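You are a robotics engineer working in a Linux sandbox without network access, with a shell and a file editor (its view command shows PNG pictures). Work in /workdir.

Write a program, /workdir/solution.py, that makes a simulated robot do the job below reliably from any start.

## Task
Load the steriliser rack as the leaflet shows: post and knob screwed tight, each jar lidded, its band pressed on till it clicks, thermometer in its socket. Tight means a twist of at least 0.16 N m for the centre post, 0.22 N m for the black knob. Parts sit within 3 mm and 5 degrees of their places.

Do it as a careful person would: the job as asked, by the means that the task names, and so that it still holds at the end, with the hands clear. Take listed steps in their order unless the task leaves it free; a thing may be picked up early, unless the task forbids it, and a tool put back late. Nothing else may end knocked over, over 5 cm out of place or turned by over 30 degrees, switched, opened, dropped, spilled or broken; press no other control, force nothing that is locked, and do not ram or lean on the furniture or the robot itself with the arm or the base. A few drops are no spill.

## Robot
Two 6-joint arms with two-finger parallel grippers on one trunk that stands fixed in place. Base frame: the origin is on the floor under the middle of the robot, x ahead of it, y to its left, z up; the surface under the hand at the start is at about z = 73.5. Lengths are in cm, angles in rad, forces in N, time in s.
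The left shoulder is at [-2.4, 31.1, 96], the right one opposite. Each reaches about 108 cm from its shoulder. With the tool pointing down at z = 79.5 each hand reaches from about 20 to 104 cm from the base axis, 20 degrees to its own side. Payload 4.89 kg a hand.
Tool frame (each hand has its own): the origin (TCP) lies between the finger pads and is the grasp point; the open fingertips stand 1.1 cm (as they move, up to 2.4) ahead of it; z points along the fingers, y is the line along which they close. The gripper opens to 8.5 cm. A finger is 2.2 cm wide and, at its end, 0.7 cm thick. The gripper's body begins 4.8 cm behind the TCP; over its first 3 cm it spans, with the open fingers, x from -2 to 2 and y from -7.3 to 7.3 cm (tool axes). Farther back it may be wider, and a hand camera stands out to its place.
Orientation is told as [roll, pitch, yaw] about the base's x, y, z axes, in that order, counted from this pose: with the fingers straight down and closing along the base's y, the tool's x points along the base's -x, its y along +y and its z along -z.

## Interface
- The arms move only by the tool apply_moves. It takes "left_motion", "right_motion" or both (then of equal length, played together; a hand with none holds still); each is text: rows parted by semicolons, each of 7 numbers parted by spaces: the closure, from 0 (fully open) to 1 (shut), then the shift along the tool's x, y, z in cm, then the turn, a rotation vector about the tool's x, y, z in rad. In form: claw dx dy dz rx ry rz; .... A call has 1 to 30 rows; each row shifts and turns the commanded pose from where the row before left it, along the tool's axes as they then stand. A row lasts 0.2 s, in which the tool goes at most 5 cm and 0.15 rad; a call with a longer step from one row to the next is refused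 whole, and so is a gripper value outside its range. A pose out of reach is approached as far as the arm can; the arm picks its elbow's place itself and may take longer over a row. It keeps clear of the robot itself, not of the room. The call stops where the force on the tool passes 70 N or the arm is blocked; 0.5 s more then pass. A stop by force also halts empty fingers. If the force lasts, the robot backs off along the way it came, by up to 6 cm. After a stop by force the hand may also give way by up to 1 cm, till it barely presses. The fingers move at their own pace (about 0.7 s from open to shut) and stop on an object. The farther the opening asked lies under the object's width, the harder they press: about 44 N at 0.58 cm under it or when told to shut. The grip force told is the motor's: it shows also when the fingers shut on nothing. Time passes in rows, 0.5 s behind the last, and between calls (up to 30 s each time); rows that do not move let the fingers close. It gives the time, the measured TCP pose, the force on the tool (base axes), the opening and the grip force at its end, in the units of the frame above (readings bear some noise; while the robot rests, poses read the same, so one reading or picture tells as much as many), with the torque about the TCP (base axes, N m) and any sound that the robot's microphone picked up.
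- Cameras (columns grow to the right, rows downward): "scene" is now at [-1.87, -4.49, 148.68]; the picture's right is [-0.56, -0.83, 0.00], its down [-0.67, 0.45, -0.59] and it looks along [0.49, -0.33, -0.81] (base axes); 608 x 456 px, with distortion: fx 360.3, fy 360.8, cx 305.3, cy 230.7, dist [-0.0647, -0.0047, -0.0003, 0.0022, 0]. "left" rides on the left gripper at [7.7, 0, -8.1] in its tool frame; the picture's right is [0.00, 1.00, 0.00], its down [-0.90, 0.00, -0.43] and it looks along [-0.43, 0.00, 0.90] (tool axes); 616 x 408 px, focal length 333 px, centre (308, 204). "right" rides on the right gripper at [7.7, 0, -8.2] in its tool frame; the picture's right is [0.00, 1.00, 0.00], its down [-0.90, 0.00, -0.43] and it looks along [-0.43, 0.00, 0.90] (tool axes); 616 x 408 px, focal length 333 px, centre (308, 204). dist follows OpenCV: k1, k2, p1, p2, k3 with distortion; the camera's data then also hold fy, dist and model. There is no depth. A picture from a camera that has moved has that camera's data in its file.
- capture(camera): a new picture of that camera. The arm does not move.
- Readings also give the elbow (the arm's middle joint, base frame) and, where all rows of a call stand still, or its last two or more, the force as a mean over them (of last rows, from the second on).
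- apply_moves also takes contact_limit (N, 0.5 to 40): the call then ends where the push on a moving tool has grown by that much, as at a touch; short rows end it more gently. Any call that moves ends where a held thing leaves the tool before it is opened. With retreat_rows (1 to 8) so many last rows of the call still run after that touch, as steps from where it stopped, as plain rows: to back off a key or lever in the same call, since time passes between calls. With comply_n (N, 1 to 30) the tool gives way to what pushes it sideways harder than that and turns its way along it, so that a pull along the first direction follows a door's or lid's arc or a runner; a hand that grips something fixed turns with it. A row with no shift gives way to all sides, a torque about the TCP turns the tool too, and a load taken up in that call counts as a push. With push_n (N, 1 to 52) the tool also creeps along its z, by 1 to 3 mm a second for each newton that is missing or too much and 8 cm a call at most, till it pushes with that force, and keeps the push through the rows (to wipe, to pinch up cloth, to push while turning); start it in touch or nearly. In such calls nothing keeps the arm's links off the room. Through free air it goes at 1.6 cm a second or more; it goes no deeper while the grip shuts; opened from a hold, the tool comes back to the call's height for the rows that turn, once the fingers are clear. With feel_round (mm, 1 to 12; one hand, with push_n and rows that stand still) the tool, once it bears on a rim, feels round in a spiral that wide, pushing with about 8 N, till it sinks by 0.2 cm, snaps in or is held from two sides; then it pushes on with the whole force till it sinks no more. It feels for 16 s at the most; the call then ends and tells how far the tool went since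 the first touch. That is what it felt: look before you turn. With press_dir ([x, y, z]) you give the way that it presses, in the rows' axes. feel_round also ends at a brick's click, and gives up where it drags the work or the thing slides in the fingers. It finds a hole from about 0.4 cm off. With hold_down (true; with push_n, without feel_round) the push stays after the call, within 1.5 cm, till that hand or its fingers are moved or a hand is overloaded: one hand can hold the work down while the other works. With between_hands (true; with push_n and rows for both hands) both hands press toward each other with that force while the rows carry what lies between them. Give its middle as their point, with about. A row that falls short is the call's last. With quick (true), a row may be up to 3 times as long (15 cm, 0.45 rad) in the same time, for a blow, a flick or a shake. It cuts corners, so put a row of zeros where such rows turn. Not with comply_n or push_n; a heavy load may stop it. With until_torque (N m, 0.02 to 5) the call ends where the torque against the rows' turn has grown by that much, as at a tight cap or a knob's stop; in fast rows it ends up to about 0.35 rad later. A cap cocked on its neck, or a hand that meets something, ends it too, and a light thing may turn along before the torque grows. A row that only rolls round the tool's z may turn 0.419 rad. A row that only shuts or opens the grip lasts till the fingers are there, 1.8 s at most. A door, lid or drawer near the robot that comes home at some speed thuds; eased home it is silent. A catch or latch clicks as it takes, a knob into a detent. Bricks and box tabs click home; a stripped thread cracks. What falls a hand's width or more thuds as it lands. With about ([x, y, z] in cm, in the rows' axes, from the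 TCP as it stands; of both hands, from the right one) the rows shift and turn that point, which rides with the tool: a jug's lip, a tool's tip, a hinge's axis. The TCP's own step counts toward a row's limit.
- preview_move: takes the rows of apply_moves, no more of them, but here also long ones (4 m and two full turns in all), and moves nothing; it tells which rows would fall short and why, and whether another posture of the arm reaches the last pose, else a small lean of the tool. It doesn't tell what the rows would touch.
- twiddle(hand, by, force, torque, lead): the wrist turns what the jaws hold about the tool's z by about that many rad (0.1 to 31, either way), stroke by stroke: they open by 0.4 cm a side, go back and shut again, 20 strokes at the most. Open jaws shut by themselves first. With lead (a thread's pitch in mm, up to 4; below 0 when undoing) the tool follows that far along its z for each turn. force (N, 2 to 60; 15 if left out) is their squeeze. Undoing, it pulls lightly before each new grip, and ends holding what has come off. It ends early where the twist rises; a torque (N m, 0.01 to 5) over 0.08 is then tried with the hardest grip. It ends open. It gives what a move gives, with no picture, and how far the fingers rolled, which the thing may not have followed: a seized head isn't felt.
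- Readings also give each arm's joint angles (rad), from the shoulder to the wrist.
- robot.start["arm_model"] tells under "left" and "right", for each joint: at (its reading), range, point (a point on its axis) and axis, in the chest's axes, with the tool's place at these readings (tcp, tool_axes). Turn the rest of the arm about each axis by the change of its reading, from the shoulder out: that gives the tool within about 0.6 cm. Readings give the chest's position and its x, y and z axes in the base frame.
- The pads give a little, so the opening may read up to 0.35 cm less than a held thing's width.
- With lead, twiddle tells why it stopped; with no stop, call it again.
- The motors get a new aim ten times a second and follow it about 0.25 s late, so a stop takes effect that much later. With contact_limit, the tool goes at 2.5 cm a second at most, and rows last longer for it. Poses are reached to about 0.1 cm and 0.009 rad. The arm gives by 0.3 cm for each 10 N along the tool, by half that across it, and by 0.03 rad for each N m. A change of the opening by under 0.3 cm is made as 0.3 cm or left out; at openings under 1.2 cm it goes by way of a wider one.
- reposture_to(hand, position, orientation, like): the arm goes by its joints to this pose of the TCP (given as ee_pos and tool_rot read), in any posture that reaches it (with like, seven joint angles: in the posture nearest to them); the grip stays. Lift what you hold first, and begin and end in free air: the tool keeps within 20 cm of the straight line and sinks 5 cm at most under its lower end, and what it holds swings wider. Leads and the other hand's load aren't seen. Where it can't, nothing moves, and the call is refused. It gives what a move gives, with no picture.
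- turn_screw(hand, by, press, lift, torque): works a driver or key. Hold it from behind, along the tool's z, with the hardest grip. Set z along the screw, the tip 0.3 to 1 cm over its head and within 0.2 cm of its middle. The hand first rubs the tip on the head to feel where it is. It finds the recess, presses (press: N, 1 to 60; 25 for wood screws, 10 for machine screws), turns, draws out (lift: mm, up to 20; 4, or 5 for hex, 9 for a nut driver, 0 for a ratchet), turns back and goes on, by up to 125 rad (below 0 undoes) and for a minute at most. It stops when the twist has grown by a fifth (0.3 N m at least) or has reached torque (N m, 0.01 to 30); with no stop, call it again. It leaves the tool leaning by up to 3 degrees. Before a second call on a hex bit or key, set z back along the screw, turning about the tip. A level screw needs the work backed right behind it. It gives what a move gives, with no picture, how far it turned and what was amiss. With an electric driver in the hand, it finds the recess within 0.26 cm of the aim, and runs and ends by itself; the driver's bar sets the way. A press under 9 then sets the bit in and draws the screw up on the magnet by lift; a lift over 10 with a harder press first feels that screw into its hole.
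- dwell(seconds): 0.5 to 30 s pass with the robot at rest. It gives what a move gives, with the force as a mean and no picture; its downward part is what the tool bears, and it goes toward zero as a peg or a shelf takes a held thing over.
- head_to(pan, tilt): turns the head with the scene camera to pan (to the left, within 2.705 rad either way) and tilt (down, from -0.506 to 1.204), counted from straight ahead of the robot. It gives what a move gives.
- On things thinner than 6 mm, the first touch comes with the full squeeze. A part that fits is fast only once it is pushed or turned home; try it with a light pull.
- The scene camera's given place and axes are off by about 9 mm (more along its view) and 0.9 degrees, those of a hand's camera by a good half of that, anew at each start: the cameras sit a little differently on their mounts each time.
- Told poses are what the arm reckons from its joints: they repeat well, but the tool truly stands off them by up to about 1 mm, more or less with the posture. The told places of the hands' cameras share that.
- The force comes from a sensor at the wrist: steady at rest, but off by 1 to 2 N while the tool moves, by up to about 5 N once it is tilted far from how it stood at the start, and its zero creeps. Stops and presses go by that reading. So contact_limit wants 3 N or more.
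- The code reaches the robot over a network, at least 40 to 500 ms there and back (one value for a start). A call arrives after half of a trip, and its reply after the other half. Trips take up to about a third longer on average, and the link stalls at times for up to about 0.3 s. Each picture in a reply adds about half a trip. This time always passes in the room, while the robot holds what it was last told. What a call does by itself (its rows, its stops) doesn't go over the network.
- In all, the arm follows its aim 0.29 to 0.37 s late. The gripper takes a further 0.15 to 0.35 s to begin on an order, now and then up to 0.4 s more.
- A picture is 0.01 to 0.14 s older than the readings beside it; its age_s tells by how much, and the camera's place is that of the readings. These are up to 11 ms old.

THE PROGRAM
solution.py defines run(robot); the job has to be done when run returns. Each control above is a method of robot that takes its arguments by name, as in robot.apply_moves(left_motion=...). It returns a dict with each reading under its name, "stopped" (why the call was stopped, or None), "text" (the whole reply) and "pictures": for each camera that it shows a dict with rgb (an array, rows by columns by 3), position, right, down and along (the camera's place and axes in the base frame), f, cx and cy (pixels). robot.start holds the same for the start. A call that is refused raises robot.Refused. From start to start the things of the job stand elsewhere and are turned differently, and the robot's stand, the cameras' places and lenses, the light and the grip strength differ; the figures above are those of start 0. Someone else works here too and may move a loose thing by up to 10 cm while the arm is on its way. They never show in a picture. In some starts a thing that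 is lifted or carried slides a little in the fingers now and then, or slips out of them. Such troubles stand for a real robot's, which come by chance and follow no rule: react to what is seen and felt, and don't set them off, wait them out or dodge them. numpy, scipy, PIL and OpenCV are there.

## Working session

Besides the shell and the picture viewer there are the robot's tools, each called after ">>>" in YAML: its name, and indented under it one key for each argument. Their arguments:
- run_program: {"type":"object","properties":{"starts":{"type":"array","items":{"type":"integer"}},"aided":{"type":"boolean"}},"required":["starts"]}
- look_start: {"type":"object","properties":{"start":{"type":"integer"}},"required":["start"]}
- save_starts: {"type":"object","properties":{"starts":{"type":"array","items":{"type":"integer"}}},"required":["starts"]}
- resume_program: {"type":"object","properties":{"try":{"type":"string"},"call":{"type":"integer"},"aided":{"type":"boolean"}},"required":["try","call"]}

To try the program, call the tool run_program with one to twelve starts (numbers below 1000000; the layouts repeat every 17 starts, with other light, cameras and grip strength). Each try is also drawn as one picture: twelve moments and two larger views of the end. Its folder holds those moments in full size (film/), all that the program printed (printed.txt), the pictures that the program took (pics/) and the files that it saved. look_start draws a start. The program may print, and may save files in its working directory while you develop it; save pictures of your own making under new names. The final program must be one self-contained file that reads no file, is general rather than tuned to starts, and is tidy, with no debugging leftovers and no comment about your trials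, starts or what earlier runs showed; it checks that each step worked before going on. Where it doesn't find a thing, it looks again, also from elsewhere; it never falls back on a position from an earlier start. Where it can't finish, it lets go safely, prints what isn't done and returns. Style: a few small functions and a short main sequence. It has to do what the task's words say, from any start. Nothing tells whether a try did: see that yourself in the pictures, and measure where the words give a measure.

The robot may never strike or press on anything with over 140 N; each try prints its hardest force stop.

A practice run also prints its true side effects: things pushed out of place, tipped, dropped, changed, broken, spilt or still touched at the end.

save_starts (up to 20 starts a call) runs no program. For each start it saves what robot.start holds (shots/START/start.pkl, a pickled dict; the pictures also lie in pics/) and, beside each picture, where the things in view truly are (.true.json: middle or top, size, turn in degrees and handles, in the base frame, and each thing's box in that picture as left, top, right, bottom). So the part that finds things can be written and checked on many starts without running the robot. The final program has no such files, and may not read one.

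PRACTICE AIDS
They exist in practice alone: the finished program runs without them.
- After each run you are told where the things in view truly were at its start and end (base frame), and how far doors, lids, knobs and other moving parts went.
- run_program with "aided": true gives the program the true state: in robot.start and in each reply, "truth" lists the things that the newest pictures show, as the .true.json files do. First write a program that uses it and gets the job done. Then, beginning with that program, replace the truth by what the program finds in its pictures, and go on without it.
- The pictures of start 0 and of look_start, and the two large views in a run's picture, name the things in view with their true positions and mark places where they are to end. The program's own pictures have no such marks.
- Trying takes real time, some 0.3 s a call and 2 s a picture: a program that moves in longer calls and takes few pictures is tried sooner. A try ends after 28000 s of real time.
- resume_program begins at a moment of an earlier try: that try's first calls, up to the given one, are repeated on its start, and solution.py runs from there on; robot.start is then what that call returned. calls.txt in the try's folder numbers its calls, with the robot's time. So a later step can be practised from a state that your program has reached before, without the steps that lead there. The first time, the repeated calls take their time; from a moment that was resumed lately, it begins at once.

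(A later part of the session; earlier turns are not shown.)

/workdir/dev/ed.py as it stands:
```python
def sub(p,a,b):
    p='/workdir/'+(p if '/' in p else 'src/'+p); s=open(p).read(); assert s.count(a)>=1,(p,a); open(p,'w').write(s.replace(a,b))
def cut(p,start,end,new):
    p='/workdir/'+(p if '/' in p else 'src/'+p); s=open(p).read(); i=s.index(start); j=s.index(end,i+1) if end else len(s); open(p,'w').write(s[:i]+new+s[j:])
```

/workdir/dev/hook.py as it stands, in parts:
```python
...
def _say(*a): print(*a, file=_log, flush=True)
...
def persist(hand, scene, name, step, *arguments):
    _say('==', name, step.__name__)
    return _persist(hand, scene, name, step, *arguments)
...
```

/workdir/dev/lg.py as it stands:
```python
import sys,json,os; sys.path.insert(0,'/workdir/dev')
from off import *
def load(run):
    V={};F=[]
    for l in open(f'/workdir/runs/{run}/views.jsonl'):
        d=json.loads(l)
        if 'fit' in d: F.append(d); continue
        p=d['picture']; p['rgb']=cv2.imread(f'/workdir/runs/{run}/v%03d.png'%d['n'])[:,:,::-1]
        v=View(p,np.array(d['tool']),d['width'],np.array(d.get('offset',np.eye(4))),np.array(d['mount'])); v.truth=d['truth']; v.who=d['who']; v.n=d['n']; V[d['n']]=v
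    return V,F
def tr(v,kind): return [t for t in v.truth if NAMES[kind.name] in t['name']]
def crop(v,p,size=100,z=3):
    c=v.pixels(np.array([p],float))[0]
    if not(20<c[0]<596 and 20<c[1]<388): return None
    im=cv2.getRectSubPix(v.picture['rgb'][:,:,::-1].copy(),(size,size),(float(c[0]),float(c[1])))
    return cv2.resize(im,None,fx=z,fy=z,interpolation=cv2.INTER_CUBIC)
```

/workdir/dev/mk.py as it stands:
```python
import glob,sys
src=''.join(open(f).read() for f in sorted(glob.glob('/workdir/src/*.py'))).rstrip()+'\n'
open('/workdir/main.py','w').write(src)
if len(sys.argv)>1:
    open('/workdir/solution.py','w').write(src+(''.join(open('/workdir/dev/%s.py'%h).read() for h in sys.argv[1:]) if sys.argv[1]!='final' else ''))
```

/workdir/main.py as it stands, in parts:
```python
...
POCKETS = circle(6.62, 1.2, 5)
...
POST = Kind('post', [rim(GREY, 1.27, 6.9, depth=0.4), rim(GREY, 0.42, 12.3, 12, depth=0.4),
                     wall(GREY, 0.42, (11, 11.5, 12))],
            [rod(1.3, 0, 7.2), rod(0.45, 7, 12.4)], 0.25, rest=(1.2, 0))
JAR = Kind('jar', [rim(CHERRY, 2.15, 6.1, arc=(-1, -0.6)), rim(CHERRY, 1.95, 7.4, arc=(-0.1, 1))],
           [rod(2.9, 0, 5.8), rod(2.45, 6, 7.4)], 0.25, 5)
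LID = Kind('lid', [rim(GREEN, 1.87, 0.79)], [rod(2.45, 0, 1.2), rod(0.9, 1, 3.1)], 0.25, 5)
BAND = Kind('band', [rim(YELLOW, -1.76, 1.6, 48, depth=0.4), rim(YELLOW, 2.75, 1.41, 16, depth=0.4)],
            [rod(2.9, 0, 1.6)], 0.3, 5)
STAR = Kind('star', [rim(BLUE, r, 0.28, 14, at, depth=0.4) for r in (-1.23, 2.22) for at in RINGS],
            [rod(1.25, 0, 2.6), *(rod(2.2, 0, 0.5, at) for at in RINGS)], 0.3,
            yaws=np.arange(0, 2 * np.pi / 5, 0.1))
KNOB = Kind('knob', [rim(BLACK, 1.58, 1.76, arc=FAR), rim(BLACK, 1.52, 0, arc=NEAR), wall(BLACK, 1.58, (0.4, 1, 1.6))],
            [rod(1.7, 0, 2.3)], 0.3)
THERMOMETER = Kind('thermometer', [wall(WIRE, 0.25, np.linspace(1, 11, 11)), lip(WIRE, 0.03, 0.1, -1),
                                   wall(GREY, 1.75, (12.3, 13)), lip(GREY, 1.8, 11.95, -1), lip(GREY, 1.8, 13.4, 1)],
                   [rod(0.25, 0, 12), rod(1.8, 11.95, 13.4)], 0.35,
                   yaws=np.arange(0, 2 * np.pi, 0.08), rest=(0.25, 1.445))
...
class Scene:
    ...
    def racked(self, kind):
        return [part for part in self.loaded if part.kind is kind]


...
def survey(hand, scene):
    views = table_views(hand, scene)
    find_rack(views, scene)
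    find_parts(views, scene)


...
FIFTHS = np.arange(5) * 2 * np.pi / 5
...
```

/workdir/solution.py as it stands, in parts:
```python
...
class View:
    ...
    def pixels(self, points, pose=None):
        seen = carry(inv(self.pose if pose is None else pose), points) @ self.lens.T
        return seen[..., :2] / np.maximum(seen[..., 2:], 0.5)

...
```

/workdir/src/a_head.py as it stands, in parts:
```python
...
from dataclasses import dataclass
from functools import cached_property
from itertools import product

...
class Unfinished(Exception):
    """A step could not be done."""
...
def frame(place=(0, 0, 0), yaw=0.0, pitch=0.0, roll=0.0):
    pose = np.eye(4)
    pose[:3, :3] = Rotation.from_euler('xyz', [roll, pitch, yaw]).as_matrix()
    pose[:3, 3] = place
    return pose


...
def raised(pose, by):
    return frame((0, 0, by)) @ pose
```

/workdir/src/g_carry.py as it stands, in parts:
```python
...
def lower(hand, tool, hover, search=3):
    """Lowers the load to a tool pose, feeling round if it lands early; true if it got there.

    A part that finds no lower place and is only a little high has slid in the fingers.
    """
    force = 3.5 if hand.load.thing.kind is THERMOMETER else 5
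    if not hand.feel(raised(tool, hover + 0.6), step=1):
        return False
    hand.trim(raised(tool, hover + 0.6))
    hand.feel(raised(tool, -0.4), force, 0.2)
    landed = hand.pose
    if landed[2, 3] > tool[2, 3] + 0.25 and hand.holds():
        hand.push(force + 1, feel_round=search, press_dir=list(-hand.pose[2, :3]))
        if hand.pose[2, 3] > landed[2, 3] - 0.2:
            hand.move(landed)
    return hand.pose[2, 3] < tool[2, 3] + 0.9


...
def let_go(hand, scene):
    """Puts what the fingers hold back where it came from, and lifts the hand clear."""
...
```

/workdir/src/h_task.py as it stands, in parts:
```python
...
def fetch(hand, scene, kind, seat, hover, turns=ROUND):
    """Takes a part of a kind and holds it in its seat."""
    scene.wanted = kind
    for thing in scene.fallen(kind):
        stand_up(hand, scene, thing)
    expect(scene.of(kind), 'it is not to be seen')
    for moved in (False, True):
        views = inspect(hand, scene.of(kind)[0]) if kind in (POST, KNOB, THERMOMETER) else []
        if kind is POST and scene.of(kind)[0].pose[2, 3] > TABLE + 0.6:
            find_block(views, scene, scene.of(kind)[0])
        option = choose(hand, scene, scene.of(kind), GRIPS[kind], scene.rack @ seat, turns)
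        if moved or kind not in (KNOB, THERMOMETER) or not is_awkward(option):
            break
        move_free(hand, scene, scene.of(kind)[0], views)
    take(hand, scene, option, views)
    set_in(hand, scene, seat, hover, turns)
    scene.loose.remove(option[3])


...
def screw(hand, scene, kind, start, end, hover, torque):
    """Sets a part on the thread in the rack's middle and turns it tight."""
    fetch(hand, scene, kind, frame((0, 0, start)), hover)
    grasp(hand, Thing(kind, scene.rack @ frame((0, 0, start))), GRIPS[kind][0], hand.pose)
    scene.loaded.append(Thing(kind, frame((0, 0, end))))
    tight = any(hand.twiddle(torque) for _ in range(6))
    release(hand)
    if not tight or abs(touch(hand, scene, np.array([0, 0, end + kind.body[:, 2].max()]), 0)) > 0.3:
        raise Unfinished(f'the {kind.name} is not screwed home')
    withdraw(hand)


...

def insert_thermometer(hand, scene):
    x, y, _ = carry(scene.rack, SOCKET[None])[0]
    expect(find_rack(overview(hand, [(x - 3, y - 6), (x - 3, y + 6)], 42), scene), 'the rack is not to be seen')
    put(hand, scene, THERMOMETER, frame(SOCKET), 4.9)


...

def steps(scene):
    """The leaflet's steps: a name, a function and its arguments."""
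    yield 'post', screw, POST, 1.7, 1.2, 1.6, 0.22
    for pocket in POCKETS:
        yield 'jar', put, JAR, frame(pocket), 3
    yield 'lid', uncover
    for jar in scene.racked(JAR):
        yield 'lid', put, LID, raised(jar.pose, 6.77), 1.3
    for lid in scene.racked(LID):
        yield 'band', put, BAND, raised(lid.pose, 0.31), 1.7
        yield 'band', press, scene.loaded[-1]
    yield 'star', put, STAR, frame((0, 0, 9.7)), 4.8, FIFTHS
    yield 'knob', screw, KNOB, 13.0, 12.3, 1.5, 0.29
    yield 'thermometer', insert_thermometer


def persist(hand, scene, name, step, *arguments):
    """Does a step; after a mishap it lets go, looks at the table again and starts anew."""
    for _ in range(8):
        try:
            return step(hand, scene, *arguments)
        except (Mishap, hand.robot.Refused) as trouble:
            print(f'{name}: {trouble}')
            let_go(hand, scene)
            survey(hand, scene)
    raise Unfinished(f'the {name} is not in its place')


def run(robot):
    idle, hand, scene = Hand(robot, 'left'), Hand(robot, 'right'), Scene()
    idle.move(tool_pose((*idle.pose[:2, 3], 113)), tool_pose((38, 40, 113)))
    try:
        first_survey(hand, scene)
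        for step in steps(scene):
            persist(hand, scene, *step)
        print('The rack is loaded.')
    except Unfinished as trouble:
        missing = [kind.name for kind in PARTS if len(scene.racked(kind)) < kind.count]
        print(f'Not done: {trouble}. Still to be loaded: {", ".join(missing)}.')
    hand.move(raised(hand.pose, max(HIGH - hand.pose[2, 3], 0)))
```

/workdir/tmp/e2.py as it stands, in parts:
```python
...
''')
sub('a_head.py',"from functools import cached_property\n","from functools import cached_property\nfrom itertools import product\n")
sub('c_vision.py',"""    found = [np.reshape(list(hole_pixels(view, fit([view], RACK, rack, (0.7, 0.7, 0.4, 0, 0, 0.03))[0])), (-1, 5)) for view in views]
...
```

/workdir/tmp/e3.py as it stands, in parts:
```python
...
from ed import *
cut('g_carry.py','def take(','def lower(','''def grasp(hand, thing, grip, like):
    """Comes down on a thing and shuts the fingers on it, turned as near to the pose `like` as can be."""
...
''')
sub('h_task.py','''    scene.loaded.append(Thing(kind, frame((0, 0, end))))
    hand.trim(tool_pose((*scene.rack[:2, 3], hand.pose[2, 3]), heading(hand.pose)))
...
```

>>> run_program:
  starts: [0,1,4,6,9,11]
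  aided: true

```text
start 0: the program ran to its end; ended at 1375 s after 621 calls; force stops 0; side effects: none; picture: runs/025_start0/film.png
truly, at the start (base frame, cm): steriliser rack middle [54.6, -42.6, 76.3], turned -89.0 degrees; jar of cherries middle [46.4, -18.6, 77.2], turned -171.0 degrees; jar of cherries middle [53.2, 9.3, 77.2], turned -92.0 degrees; jar of cherries middle [39.6, 1.1, 77.2], turned 177.0 degrees; jar of cherries middle [31.0, -7.3, 77.2], turned -101.0 degrees; jar of cherries middle [57.4, -23.2, 77.2], turned -19.0 degrees; glass lid middle [46.0, -73.7, 75.0], turned 56.0 degrees; glass lid middle [37.3, -52.8, 75.0], turned 122.0 degrees; glass lid middle [56.0, -58.2, 75.0], turned 55.0 degrees; glass lid middle [34.9, -75.8, 75.0], turned 149.0 degrees; glass lid middle [49.6, -85.8, 75.0], turned 4.0 degrees; blue hold-down star middle [60.7, -7.5, 74.8], turned 95.0 degrees; dial thermometer middle [36.5, -63.8, 74.6], turned -97.0 degrees; centre post middle [62.2, -65.8, 80.9], turned -90.0 degrees; brass band middle [31.6, -35.2, 74.3], turned -106.0 degrees; brass band middle [54.5, -70.7, 74.3], turned -101.0 degrees
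truly, at the end (base frame, cm): steriliser rack middle [54.6, -42.6, 76.3], turned -89.0 degrees; jar of cherries middle [49.4, -46.7, 78.4], turned 77.0 degrees; jar of cherries middle [56.7, -36.3, 78.4], turned 149.0 degrees; jar of cherries middle [61.3, -42.5, 78.4], turned 104.0 degrees; jar of cherries middle [49.3, -38.8, 78.4], turned -138.0 degrees; jar of cherries middle [56.8, -48.8, 78.4], turned -100.0 degrees; glass lid middle [56.7, -36.3, 83.0], turned 128.0 degrees; glass lid middle [49.3, -38.7, 83.0], turned 148.0 degrees; glass lid middle [56.8, -48.7, 83.0], turned 86.0 degrees; glass lid middle [61.2, -42.6, 83.0], turned -158.0 degrees; glass lid middle [49.3, -46.7, 83.0], turned 44.0 degrees; blue hold-down star middle [54.9, -42.0, 84.5], turned -15.0 degrees; dial thermometer middle [45.6, -42.7, 81.4], turned -35.0 degrees; centre post middle [54.6, -42.6, 80.9], turned -40.0 degrees; brass band middle [56.8, -48.8, 82.4], turned -166.0 degrees; brass band middle [49.4, -46.7, 82.4], turned -35.0 degrees
EXP drop post from 14.3
post: it slipped over its place
EXP drop jar from 15.0
jar: it slipped over its place
jar: it slipped
EXP drop jar from 5.1
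jar: it slipped over its place
EXP drop lid from 8.0
lid: it slipped over its place
EXP drop band from 3.6
band: it slipped over its place
EXP drop band from 2.5
band: it slipped over its place
EXP drop band from 7.8
band: it slipped over its place
EXP drop star from 6.3
star: it slipped over its place
EXP drop knob from 3.2
knob: it slipped over its place
EXP drop thermometer from 10.0
thermometer: it slipped over its place
The rack is loaded.
calls 621 real 1652 s

start 1: the program ran to its end; ended at 1737 s after 712 calls; force stops 0; side effects: none; picture: runs/025_start1/film.png
truly, at the start (base frame, cm): steriliser rack middle [67.9, -44.9, 76.3], turned 178.0 degrees; jar of cherries middle [52.1, -29.5, 77.2], turned -171.0 degrees; jar of cherries middle [40.6, -23.6, 77.2], turned 53.0 degrees; jar of cherries middle [52.6, -13.1, 77.2], turned -36.0 degrees; jar of cherries middle [42.7, -9.0, 77.2], turned -50.0 degrees; jar of cherries middle [65.2, -29.0, 77.2], turned -98.0 degrees; glass lid middle [72.4, -93.2, 75.0], turned -95.0 degrees; glass lid middle [64.2, -79.9, 75.0], turned -39.0 degrees; glass lid middle [43.0, -93.0, 75.0], turned 127.0 degrees; glass lid middle [43.0, -76.9, 75.0], turned 24.0 degrees; glass lid middle [52.9, -82.4, 75.0], turned 2.0 degrees; blue hold-down star middle [70.0, -12.1, 74.8], turned -54.0 degrees; dial thermometer middle [56.5, -74.1, 74.6], turned 57.0 degrees; brass band middle [37.1, -56.1, 74.3], turned -165.0 degrees; brass band middle [62.4, -61.1, 74.3], turned 96.0 degrees; brass band middle [49.0, -39.1, 74.3], turned 177.0 degrees
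truly, at the end (base frame, cm): steriliser rack middle [67.9, -44.8, 76.3], turned 177.0 degrees; jar of cherries middle [74.1, -47.3, 78.4], turned -151.0 degrees; jar of cherries middle [67.6, -51.4, 78.4], turned 118.0 degrees; jar of cherries middle [72.2, -39.7, 78.4], turned -147.0 degrees; jar of cherries middle [64.4, -39.2, 78.4], turned -83.0 degrees; jar of cherries middle [61.5, -46.6, 78.4], turned -41.0 degrees; glass lid middle [72.2, -39.7, 83.0], turned -47.0 degrees; glass lid middle [64.5, -39.2, 83.0], turned -5.0 degrees; glass lid middle [74.2, -47.3, 83.0], turned -178.0 degrees; glass lid middle [61.5, -46.5, 83.0], turned 39.0 degrees; glass lid middle [67.7, -51.4, 83.0], turned 2.0 degrees; blue hold-down star middle [68.6, -45.1, 84.5], turned -111.0 degrees; dial thermometer middle [68.5, -35.8, 81.4], turned 8.0 degrees; centre post middle [67.9, -44.8, 80.9], turned -63.0 degrees; brass band middle [72.2, -39.7, 82.4], turned -68.0 degrees; brass band middle [61.5, -46.6, 82.4], turned 71.0 degrees
EXP drop post from 11.3
post: it slipped over its place
EXP drop jar from 9.0
jar: it slipped over its place
jar: it slipped
lid: it slipped
EXP drop lid from 1.4
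lid: it slipped over its place
lid: it slipped
EXP drop band from 7.7
band: it slipped over its place
EXP drop band from 7.6
band: it slipped over its place
EXP drop star from 5.9
star: it slipped over its place
EXP drop knob from 2.7
knob: it slipped over its place
EXP drop thermometer from 9.6
thermometer: it slipped over its place
The rack is loaded.
calls 712 real 2008 s

start 4: the program ran to its end; ended at 584 s after 297 calls; force stops 0; side effects: none; picture: runs/025_start4/film.png
truly, at the start (base frame, cm): steriliser rack middle [53.6, -41.0, 76.3], turned -90.0 degrees; jar of cherries middle [31.3, -25.4, 77.2], turned 80.0 degrees; jar of cherries middle [46.1, -15.1, 77.2], turned -110.0 degrees; jar of cherries middle [25.8, -3.4, 77.2], turned 158.0 degrees; jar of cherries middle [39.0, 7.4, 77.2], turned 73.0 degrees; jar of cherries middle [49.8, -23.9, 77.2], turned -83.0 degrees; glass lid middle [34.7, -65.7, 75.0], turned -103.0 degrees; glass lid middle [63.9, -60.5, 75.0], turned -89.0 degrees; glass lid middle [25.5, -88.6, 75.0], turned -80.0 degrees; glass lid middle [45.6, -69.9, 75.0], turned 125.0 degrees; glass lid middle [39.0, -90.9, 75.0], turned -164.0 degrees; blue hold-down star middle [60.0, -7.1, 74.8], turned -54.0 degrees; dial thermometer middle [52.2, -65.3, 74.6], turned -167.0 degrees; centre post middle [62.4, -68.3, 80.9], turned -83.0 degrees; brass band middle [37.3, -45.4, 74.3], turned 173.0 degrees; brass band middle [31.4, -75.8, 74.3], turned 176.0 degrees
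truly, at the end (base frame, cm): steriliser rack middle [53.6, -41.0, 76.3], turned -90.0 degrees; jar of cherries middle [31.3, -25.4, 77.2], turned 80.0 degrees; jar of cherries middle [46.1, -15.1, 77.2], turned -110.0 degrees; jar of cherries middle [25.8, -3.4, 77.2], turned 158.0 degrees; jar of cherries middle [39.0, 7.4, 77.2], turned 73.0 degrees; jar of cherries middle [49.8, -23.9, 77.2], turned -83.0 degrees; glass lid middle [63.9, -60.5, 75.0], turned -89.0 degrees; glass lid middle [25.5, -88.6, 75.0], turned -80.0 degrees; glass lid middle [39.0, -90.9, 75.0], turned -164.0 degrees; blue hold-down star middle [60.0, -7.1, 74.8], turned -54.0 degrees; dial thermometer middle [52.2, -65.3, 74.6], turned -167.0 degrees; centre post middle [56.5, -33.5, 76.7], turned -14.0 degrees; brass band middle [37.3, -45.4, 74.3], turned 173.0 degrees; brass band middle [31.4, -75.8, 74.3], turned 176.0 degrees; brass band middle [56.0, -58.4, 74.3], turned 149.0 degrees; brass band middle [58.9, -87.1, 74.3], turned 117.0 degrees
EXP drop post from 13.5
post: it slipped over its place
post: the fingers missed it
post: it is not to be seen
post: it is not to be seen
post: it is not where it was
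post: it is not to be seen
post: it is not where it was
post: it is not where it was
post: it is not to be seen
Not done: the post is not in its place. Still to be loaded: star, jar, lid, band, post, knob, thermometer.
calls 297 real 812 s

start 6: the program ran to its end; ended at 1267 s after 549 calls; force stops 0; side effects: none; picture: runs/025_start6/film.png
truly, at the start (base frame, cm): steriliser rack middle [58.6, -46.0, 76.3], turned -90.0 degrees; jar of cherries middle [41.9, -33.6, 77.2], turned -147.0 degrees; jar of cherries middle [43.0, -23.7, 77.2], turned -52.0 degrees; jar of cherries middle [47.5, -10.7, 77.2], turned 157.0 degrees; jar of cherries middle [36.8, -2.5, 77.2], turned 36.0 degrees; jar of cherries middle [67.4, -28.8, 77.2], turned 12.0 degrees; glass lid middle [51.3, -93.5, 75.0], turned -178.0 degrees; glass lid middle [50.9, -82.9, 75.0], turned -80.0 degrees; glass lid middle [58.7, -85.8, 75.0], turned 90.0 degrees; glass lid middle [53.0, -101.1, 75.0], turned -79.0 degrees; blue hold-down star middle [64.7, -12.1, 74.8], turned -52.0 degrees; dial thermometer middle [44.6, -58.5, 74.6], turned -31.0 degrees; centre post middle [69.3, -72.3, 80.9], turned -89.0 degrees; brass band middle [46.2, -74.4, 74.3], turned 108.0 degrees; brass band middle [64.1, -62.4, 74.3], turned 62.0 degrees; brass band middle [57.0, -74.1, 74.3], turned -132.0 degrees
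truly, at the end (base frame, cm): steriliser rack middle [58.6, -46.0, 76.3], turned -90.0 degrees; jar of cherries middle [60.6, -52.3, 78.4], turned 145.0 degrees; jar of cherries middle [53.3, -49.9, 78.4], turned 174.0 degrees; jar of cherries middle [60.8, -39.7, 78.4], turned 52.0 degrees; jar of cherries middle [53.4, -42.1, 78.4], turned -2.0 degrees; jar of cherries middle [65.2, -46.0, 78.4], turned -24.0 degrees; glass lid middle [65.1, -46.0, 83.0], turned -135.0 degrees; glass lid middle [53.4, -49.9, 83.0], turned -33.0 degrees; glass lid middle [53.4, -42.2, 83.0], turned 131.0 degrees; glass lid middle [60.8, -39.8, 83.0], turned 11.0 degrees; glass lid middle [60.6, -52.3, 83.0], turned 41.0 degrees; blue hold-down star middle [59.3, -45.9, 84.5], turned -90.0 degrees; dial thermometer middle [49.5, -46.0, 81.4], turned -10.0 degrees; centre post middle [58.6, -46.0, 80.9], turned -52.0 degrees; brass band middle [53.3, -49.9, 82.4], turned -162.0 degrees; brass band middle [60.6, -52.3, 82.4], turned -88.0 degrees
EXP drop post from 8.0
post: it slipped over its place
EXP drop jar from 3.9
jar: it slipped over its place
EXP drop jar from 14.7
jar: it slipped over its place
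EXP drop lid from 4.3
lid: it slipped over its place
EXP drop band from 6.1
band: it slipped over its place
EXP drop star from 6.2
star: it slipped over its place
EXP drop knob from 3.0
knob: it slipped over its place
EXP drop thermometer from 11.6
thermometer: it slipped over its place
The rack is loaded.
calls 549 real 1580 s

start 9: the program ran to its end; ended at 1445 s after 579 calls; force stops 0; side effects: none; picture: runs/025_start9/film.png
truly, at the start (base frame, cm): steriliser rack middle [63.6, -46.0, 76.3], turned -90.0 degrees; jar of cherries middle [46.9, -12.8, 77.2], turned -100.0 degrees; jar of cherries middle [55.6, -17.8, 77.2], turned -103.0 degrees; jar of cherries middle [61.4, -29.3, 77.2], turned -138.0 degrees; jar of cherries middle [41.1, 6.8, 77.2], turned -150.0 degrees; jar of cherries middle [72.7, -29.9, 77.2], turned 174.0 degrees; glass lid middle [44.2, -33.9, 75.0], turned -149.0 degrees; glass lid middle [45.6, -43.8, 75.0], turned 91.0 degrees; glass lid middle [61.1, -62.8, 75.0], turned -36.0 degrees; glass lid middle [47.6, -94.5, 75.0], turned 36.0 degrees; glass lid middle [59.1, -94.4, 75.0], turned 161.0 degrees; blue hold-down star middle [70.0, -12.1, 74.8], turned -54.0 degrees; dial thermometer middle [77.7, -51.7, 74.6], turned 151.0 degrees; centre post middle [72.0, -71.4, 80.9], turned -99.0 degrees; brass band middle [73.1, -62.6, 74.3], turned -138.0 degrees; brass band middle [56.1, -71.8, 74.3], turned -169.0 degrees
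truly, at the end (base frame, cm): steriliser rack middle [63.6, -46.0, 76.3], turned -90.0 degrees; jar of cherries middle [58.3, -49.9, 78.4], turned 140.0 degrees; jar of cherries middle [58.4, -42.1, 78.4], turned -118.0 degrees; jar of cherries middle [65.7, -52.3, 78.4], turned 177.0 degrees; jar of cherries middle [65.7, -39.7, 78.4], turned 83.0 degrees; jar of cherries middle [70.3, -45.9, 78.4], turned 136.0 degrees; glass lid middle [65.8, -39.7, 83.0], turned -120.0 degrees; glass lid middle [70.2, -45.9, 83.0], turned 97.0 degrees; glass lid middle [65.7, -52.3, 83.0], turned 17.0 degrees; glass lid middle [58.4, -49.9, 83.0], turned 89.0 degrees; glass lid middle [58.4, -42.1, 83.0], turned -162.0 degrees; blue hold-down star middle [64.3, -46.0, 84.5], turned -90.0 degrees; dial thermometer middle [54.5, -45.9, 81.4], turned -12.0 degrees; centre post middle [63.6, -46.0, 80.9], turned -68.0 degrees; brass band middle [65.7, -52.3, 82.4], turned -123.0 degrees; brass band middle [58.3, -49.9, 82.4], turned -131.0 degrees
EXP drop post from 6.3
post: it slipped over its place
EXP drop jar from 14.3
jar: it slipped over its place
EXP drop lid from 4.9
lid: it slipped over its place
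EXP drop band from 3.0
band: it slipped over its place
EXP drop star from 5.0
star: it slipped over its place
EXP drop knob from 1.7
knob: it slipped over its place
EXP drop thermometer from 14.6
thermometer: it slipped over its place
The rack is loaded.
calls 579 real 1747 s

start 11: the program ran to its end; ended at 1132 s after 576 calls; force stops 0; side effects: none; picture: runs/025_start11/film.png
truly, at the start (base frame, cm): steriliser rack middle [56.3, -43.6, 76.3], turned -87.0 degrees; jar of cherries middle [33.0, -26.2, 77.2], turned -160.0 degrees; jar of cherries middle [43.2, -8.5, 77.2], turned -69.0 degrees; jar of cherries middle [59.1, -21.0, 77.2], turned 6.0 degrees; jar of cherries middle [27.6, -0.8, 77.2], turned 109.0 degrees; jar of cherries middle [51.4, -28.0, 77.2], turned 179.0 degrees; glass lid middle [31.4, -50.0, 75.0], turned 54.0 degrees; glass lid middle [40.0, -54.2, 75.0], turned -66.0 degrees; glass lid middle [44.0, -73.2, 75.0], turned -92.0 degrees; glass lid middle [45.5, -81.4, 75.0], turned -94.0 degrees; glass lid middle [56.5, -93.2, 75.0], turned 77.0 degrees; blue hold-down star middle [58.7, -3.9, 74.8], turned -77.0 degrees; dial thermometer middle [55.8, -81.2, 74.6], turned -127.0 degrees; centre post middle [62.2, -65.8, 80.9], turned -90.0 degrees; brass band middle [51.0, -62.6, 74.3], turned 170.0 degrees; brass band middle [55.5, -73.2, 74.3], turned 71.0 degrees
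truly, at the end (base frame, cm): steriliser rack middle [56.2, -43.5, 76.3], turned -87.0 degrees; jar of cherries middle [50.8, -39.9, 78.4], turned -165.0 degrees; jar of cherries middle [51.1, -47.8, 78.4], turned 164.0 degrees; jar of cherries middle [62.9, -43.3, 78.4], turned -38.0 degrees; jar of cherries middle [58.0, -37.3, 78.4], turned -24.0 degrees; jar of cherries middle [58.6, -49.7, 78.4], turned 160.0 degrees; glass lid middle [58.6, -49.6, 83.0], turned 88.0 degrees; glass lid middle [51.1, -47.7, 83.0], turned -27.0 degrees; glass lid middle [62.8, -43.2, 83.0], turned -52.0 degrees; glass lid middle [50.8, -39.9, 83.0], turned -46.0 degrees; glass lid middle [57.9, -37.3, 83.0], turned 153.0 degrees; blue hold-down star middle [56.5, -44.1, 84.5], turned -158.0 degrees; dial thermometer middle [47.1, -44.0, 81.4], turned 127.0 degrees; centre post middle [56.2, -43.5, 80.9], turned -58.0 degrees; brass band middle [51.1, -47.8, 82.4], turned -112.0 degrees; brass band middle [58.6, -49.7, 82.4], turned -65.0 degrees
EXP drop post from 2.0
post: it slipped over its place
EXP drop jar from 13.4
jar: it slipped over its place
EXP drop jar from 14.6
jar: it slipped over its place
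EXP drop lid from 5.7
lid: it slipped over its place
EXP drop lid from 7.9
lid: it slipped over its place
EXP drop lid from 7.9
lid: it slipped over its place
EXP drop band from 7.6
band: it slipped over its place
EXP drop band from 6.5
band: it slipped over its place
EXP drop star from 6.2
star: it slipped over its place
EXP drop knob from 2.2
knob: it slipped over its place
EXP drop thermometer from 14.8
thermometer: it slipped over its place
The rack is loaded.
calls 576 real 1465 s
```

```bash
cd /workdir && python dev/mk.py final && grep -c "EXP\|_say" solution.py; python - <<'E'
import sys; sys.path.insert(0,'/workdir/dev')
from lg import *
V,F=load('025_start4')
ims=[]
for n,v in V.items():
    if 58<n:
        c=v.pixels(np.array([(55,-38,76.)]))[0]
        if 70<c[0]<540 and 70<c[1]<330:
            ims.append(crop(v,(55,-38,76),170,2)); print(n,end=' ')
ims=ims[:4]
cv2.imwrite('/workdir/tmp/m.png',np.hstack(ims))
print([t for t in V[max(V)].truth if 'post' in t['name']])
E
grep -E "^   parts" runs/025_start4/log.txt | grep -oE "post[^ ]* [^ ]*" | tr '\n' ' '; grep -E "fit (star|jar|lid|band) sight" runs/025_*/log.txt | awk '{for(i=1;i<=NF;i++) if($i=="score") print $3,$(i+1)}' | sort | awk '{if(!($1 in m)) m[$1]=$2; n[$1]++} END{for(k in m) print k,n[k],"min",m[k]}'; grep -c "take<put" runs/025_*/log.txt
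```

```text
0
74 84 96 99 121 124 128 131 159 169 181 184 221 224 228 231 257 267 279 282 [{'name': 'centre post', 'centre': [56.5, -33.5, 76.7], 'size': [2.6, 2.6, 12.4], 'yaw': -14.0, 'tilt': 98, 'foot_top_z': [74.3, 79.2]}]
post[62.5 -68.3] post[68.0 -100.4] post[67.1 -101.6] post[54.6 -100.0] star 5 min 0.77
jar 25 min 0.38
lid 25 min 0.82
band 25 min 0.73
runs/025_start0/log.txt:0
runs/025_start1/log.txt:0
runs/025_start11/log.txt:0
runs/025_start4/log.txt:0
runs/025_start6/log.txt:0
runs/025_start9/log.txt:0
```

View /workdir/tmp/m.png

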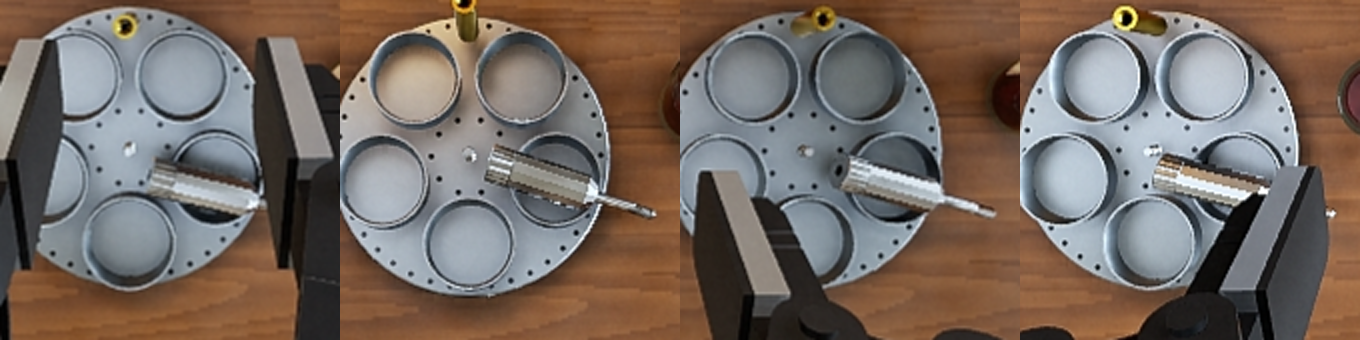

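```bash
cd /workdir && cat > tmp/e4.py <<'E'
import sys; sys.path.insert(0,'/workdir/dev')
from ed import *
sub('a_head.py','from functools import cached_property\n','from functools import cached_property, partial\n')
cut('h_task.py','def steps(','def run(','''def steps(scene):
    """The leaflet's steps in their order, each as a name and a function of the hand and the scene."""
    yield 'post', partial(screw, kind=POST, start=1.7, end=1.2, hover=1.6, torque=0.22)
    for pocket in POCKETS:
        yield 'jar', partial(put, kind=JAR, seat=frame(pocket), hover=3)
    yield 'lid', uncover
    for jar in scene.racked(JAR):
        yield 'lid', partial(put, kind=LID, seat=raised(jar.pose, 6.77), hover=1.3)
    for lid in scene.racked(LID):
        yield 'band', partial(put, kind=BAND, seat=raised(lid.pose, 0.31), hover=1.7)
        yield 'band', partial(press, band=scene.loaded[-1])
    yield 'star', partial(put, kind=STAR, seat=frame((0, 0, 9.7)), hover=4.8, turns=FIFTHS)
    yield 'knob', partial(screw, kind=KNOB, start=13.0, end=12.3, hover=1.5, torque=0.29)
    yield 'thermometer', insert_thermometer


def persist(hand, scene, name, step):
    """Does a step; after a mishap it lets go, looks at the table again and starts anew."""
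    for _ in range(8):
        try:
            return step(hand, scene)
        except (Mishap, hand.robot.Refused) as trouble:
            print(f'{name}: {trouble}')
            let_go(hand, scene)
            survey(hand, scene)
    raise Unfinished(f'the {name} is not in its place')


''')
sub('h_task.py','''        for step in steps(scene):
            persist(hand, scene, *step)
''','''        for name, step in steps(scene):
            persist(hand, scene, name, step)
''')
sub('h_task.py','"""Takes a part of a kind and holds it in its seat."""','"""Takes a part of a kind and sets it in its seat."""')
sub('h_task.py','"""Sets a part on the thread in the rack\'s middle and turns it tight."""','"""Sets a part on the thread in the rack\'s middle, at height `start`, and turns it down tight to `end`."""')
sub('h_task.py','def insert_thermometer(hand, scene):\n','def insert_thermometer(hand, scene):\n    """Measures the rack anew at its socket and puts the thermometer in."""\n')
sub('g_carry.py','''    A part that finds no lower place and is only a little high has slid in the fingers.
''','''    `hover` is how far above that pose the load can first meet something.
    A part that finds no lower place and is only a little high has slid in the fingers.
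''')
sub('dev/hook.py',"_say('==', name, step.__name__)","_say('==', name, getattr(step, 'func', step).__name__)")
E
python tmp/e4.py; cat > dev/exp3.py <<'E'

_sight = sight; _done3 = set()
def sight(hand, scene, kind, seat):
    thing, sits = _sight(hand, scene, kind, seat)
    n = len(scene.racked(kind))
    if kind is not THERMOMETER and (kind, n) not in _done3 and n in (0, 4):
        _done3.add((kind, n)); print('EXP reseat', kind.name, n)
        return thing, False
    return thing, sits
E
python dev/mk.py hook exp3; awk 'length>120{print FILENAME":"FNR":"$0}' src/*.py; python -c "import solution"
```

```text
(no output)
```

>>> run_program:
  starts: [10,13,14]
  aided: true

```text
start 10: the program ran to its end; ended at 1573 s after 713 calls; force stops 0; side effects: none; picture: runs/026_start10/film.png
truly, at the start (base frame, cm): steriliser rack middle [64.8, -46.5, 76.3], turned -88.0 degrees; jar of cherries middle [36.7, -30.2, 77.2], turned 153.0 degrees; jar of cherries middle [46.6, -36.9, 77.2], turned -6.0 degrees; jar of cherries middle [46.7, -23.1, 77.2], turned -49.0 degrees; jar of cherries middle [44.2, -7.1, 77.2], turned -97.0 degrees; jar of cherries middle [72.3, -30.0, 77.2], turned 38.0 degrees; glass lid middle [58.0, -67.4, 75.0], turned -165.0 degrees; glass lid middle [43.4, -45.5, 75.0], turned 95.0 degrees; glass lid middle [61.8, -86.1, 75.0], turned -168.0 degrees; glass lid middle [63.3, -93.5, 75.0], turned -170.0 degrees; blue hold-down star middle [66.2, -12.6, 74.8], turned -45.0 degrees; dial thermometer middle [77.1, -69.9, 75.3], turned -44.0 degrees; centre post middle [73.1, -69.5, 80.9], turned -84.0 degrees; brass band middle [72.3, -61.8, 74.3], turned 90.0 degrees; brass band middle [34.8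, -79.5, 74.3], turned 124.0 degrees; brass band middle [55.6, -76.1, 74.3], turned -61.0 degrees
truly, at the end (base frame, cm): steriliser rack middle [64.7, -46.5, 76.3], turned -89.0 degrees; jar of cherries middle [59.4, -50.6, 78.4], turned 56.0 degrees; jar of cherries middle [66.9, -52.8, 78.4], turned -64.0 degrees; jar of cherries middle [71.3, -46.3, 78.4], turned -91.0 degrees; jar of cherries middle [59.3, -42.8, 78.4], turned -125.0 degrees; jar of cherries middle [66.6, -40.2, 78.4], turned -43.0 degrees; glass lid middle [59.3, -42.9, 83.0], turned -141.0 degrees; glass lid middle [67.0, -52.8, 83.0], turned 97.0 degrees; glass lid middle [59.4, -50.6, 83.0], turned -121.0 degrees; glass lid middle [71.3, -46.3, 83.0], turned 100.0 degrees; glass lid middle [66.5, -40.2, 83.0], turned -94.0 degrees; blue hold-down star middle [64.9, -47.1, 84.5], turned -161.0 degrees; dial thermometer middle [55.4, -46.6, 81.4], turned -137.0 degrees; centre post middle [64.7, -46.5, 80.9], turned -70.0 degrees; brass band middle [66.9, -52.8, 82.4], turned 136.0 degrees; brass band middle [71.3, -46.3, 82.4], turned -174.0 degrees
EXP reseat jar 0
EXP reseat jar 4
EXP reseat lid 0
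EXP reseat lid 4
EXP reseat band 0
EXP reseat band 4
EXP reseat star 0
The rack is loaded.
calls 713 real 1626 s

start 13: the program ran to its end; ended at 1519 s after 719 calls; force stops 0; side effects: none; picture: runs/026_start13/film.png
truly, at the start (base frame, cm): steriliser rack middle [59.4, -48.0, 76.3], turned -92.0 degrees; jar of cherries middle [47.1, -21.2, 77.2], turned 120.0 degrees; jar of cherries middle [35.7, -19.2, 77.2], turned 41.0 degrees; jar of cherries middle [47.6, -11.6, 77.2], turned -79.0 degrees; jar of cherries middle [39.0, -2.7, 77.2], turned 166.0 degrees; jar of cherries middle [65.1, -30.1, 77.2], turned -137.0 degrees; glass lid middle [43.4, -58.9, 75.0], turned 2.0 degrees; glass lid middle [31.2, -80.3, 75.0], turned -41.0 degrees; glass lid middle [45.7, -67.6, 75.0], turned -180.0 degrees; glass lid middle [34.3, -64.0, 75.0], turned -139.0 degrees; glass lid middle [57.1, -69.0, 75.0], turned -121.0 degrees; blue hold-down star middle [64.9, -11.9, 74.8], turned -53.0 degrees; dial thermometer middle [53.4, -81.5, 74.6], turned -99.0 degrees; centre post middle [71.0, -71.1, 80.9], turned -101.0 degrees; brass band middle [41.7, -39.2, 74.3], turned 14.0 degrees; brass band middle [71.7, -88.9, 74.3], turned -5.0 degrees
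truly, at the end (base frame, cm): steriliser rack middle [59.4, -48.0, 76.3], turned -93.0 degrees; jar of cherries middle [61.2, -54.4, 78.4], turned 35.0 degrees; jar of cherries middle [61.8, -41.8, 78.4], turned -58.0 degrees; jar of cherries middle [53.9, -51.6, 78.4], turned 137.0 degrees; jar of cherries middle [54.3, -43.9, 78.4], turned 125.0 degrees; jar of cherries middle [66.1, -48.3, 78.4], turned -177.0 degrees; glass lid middle [54.4, -43.9, 83.0], turned 30.0 degrees; glass lid middle [61.8, -41.8, 83.0], turned 63.0 degrees; glass lid middle [53.9, -51.5, 83.0], turned -136.0 degrees; glass lid middle [66.1, -48.3, 83.0], turned -95.0 degrees; glass lid middle [61.2, -54.4, 83.0], turned -114.0 degrees; blue hold-down star middle [60.1, -48.0, 84.5], turned -93.0 degrees; dial thermometer middle [50.1, -47.6, 81.4], turned -13.0 degrees; centre post middle [59.4, -48.0, 80.9], turned -87.0 degrees; brass band middle [61.8, -41.8, 82.4], turned 94.0 degrees; brass band middle [61.2, -54.4, 82.4], turned -60.0 degrees
EXP reseat jar 0
EXP reseat jar 4
EXP reseat lid 0
EXP reseat lid 4
EXP reseat band 0
band: the fingers missed it
EXP reseat band 4
EXP reseat star 0
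The rack is loaded.
calls 719 real 1600 s

start 14: the program ran to its end; ended at 1678 s after 705 calls; force stops 0; side effects: none; picture: runs/026_start14/film.png
truly, at the start (base frame, cm): steriliser rack middle [53.6, -46.0, 76.3], turned -90.0 degrees; jar of cherries middle [35.3, -51.1, 77.2], turned -116.0 degrees; jar of cherries middle [34.0, -12.1, 77.2], turned -113.0 degrees; jar of cherries middle [34.8, -40.3, 77.2], turned 72.0 degrees; jar of cherries middle [49.0, 6.6, 77.2], turned 78.0 degrees; jar of cherries middle [56.3, -28.5, 77.2], turned 15.0 degrees; glass lid middle [36.3, -62.3, 75.0], turned -72.0 degrees; glass lid middle [41.3, -70.4, 75.0], turned -111.0 degrees; glass lid middle [44.5, -83.6, 75.0], turned 104.0 degrees; glass lid middle [63.7, -91.5, 75.0], turned -94.0 degrees; glass lid middle [54.4, -94.5, 75.0], turned -65.0 degrees; blue hold-down star middle [55.0, -10.3, 74.8], turned -176.0 degrees; dial thermometer middle [58.6, -63.7, 74.6], turned 168.0 degrees; centre post middle [63.4, -69.6, 80.9], turned -87.0 degrees; brass band middle [49.9, -62.0, 74.3], turned -138.0 degrees; brass band middle [53.7, -71.6, 74.3], turned -82.0 degrees
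truly, at the end (base frame, cm): steriliser rack middle [53.6, -46.0, 76.3], turned -90.0 degrees; jar of cherries middle [48.3, -42.2, 78.4], turned -71.0 degrees; jar of cherries middle [55.7, -39.6, 78.4], turned 134.0 degrees; jar of cherries middle [55.8, -52.3, 78.4], turned 20.0 degrees; jar of cherries middle [60.3, -45.9, 78.4], turned 2.0 degrees; jar of cherries middle [48.4, -49.9, 78.4], turned -121.0 degrees; glass lid middle [48.4, -50.0, 83.0], turned -29.0 degrees; glass lid middle [55.8, -52.3, 83.0], turned -88.0 degrees; glass lid middle [60.3, -45.8, 83.0], turned 140.0 degrees; glass lid middle [55.6, -39.6, 83.0], turned -19.0 degrees; blue hold-down star middle [53.9, -46.6, 84.5], turned -162.0 degrees; dial thermometer middle [44.5, -45.9, 81.4], turned -57.0 degrees; centre post middle [53.6, -46.0, 80.9], turned -67.0 degrees; brass band middle [55.8, -52.3, 82.4], turned 41.0 degrees; brass band middle [48.4, -49.9, 82.4], turned 22.0 degrees; brass band middle [55.7, -39.6, 82.4], turned -80.0 degrees
EXP reseat jar 0
EXP reseat jar 4
EXP reseat lid 0
EXP reseat lid 4
EXP reseat band 0
EXP reseat band 4
EXP reseat star 0
The rack is loaded.
calls 705 real 1746 s
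```

```bash
cd /workdir && python dev/mk.py final && cmp main.py solution.py && cp solution.py tmp/sol_027.py && grep -nE "EXP|_say|truth|open\(['\"]|pickle|imwrite" solution.py; md5sum solution.py
```

```text
6f5f7815f355bae8b8c76609fdff9a97  solution.py
```

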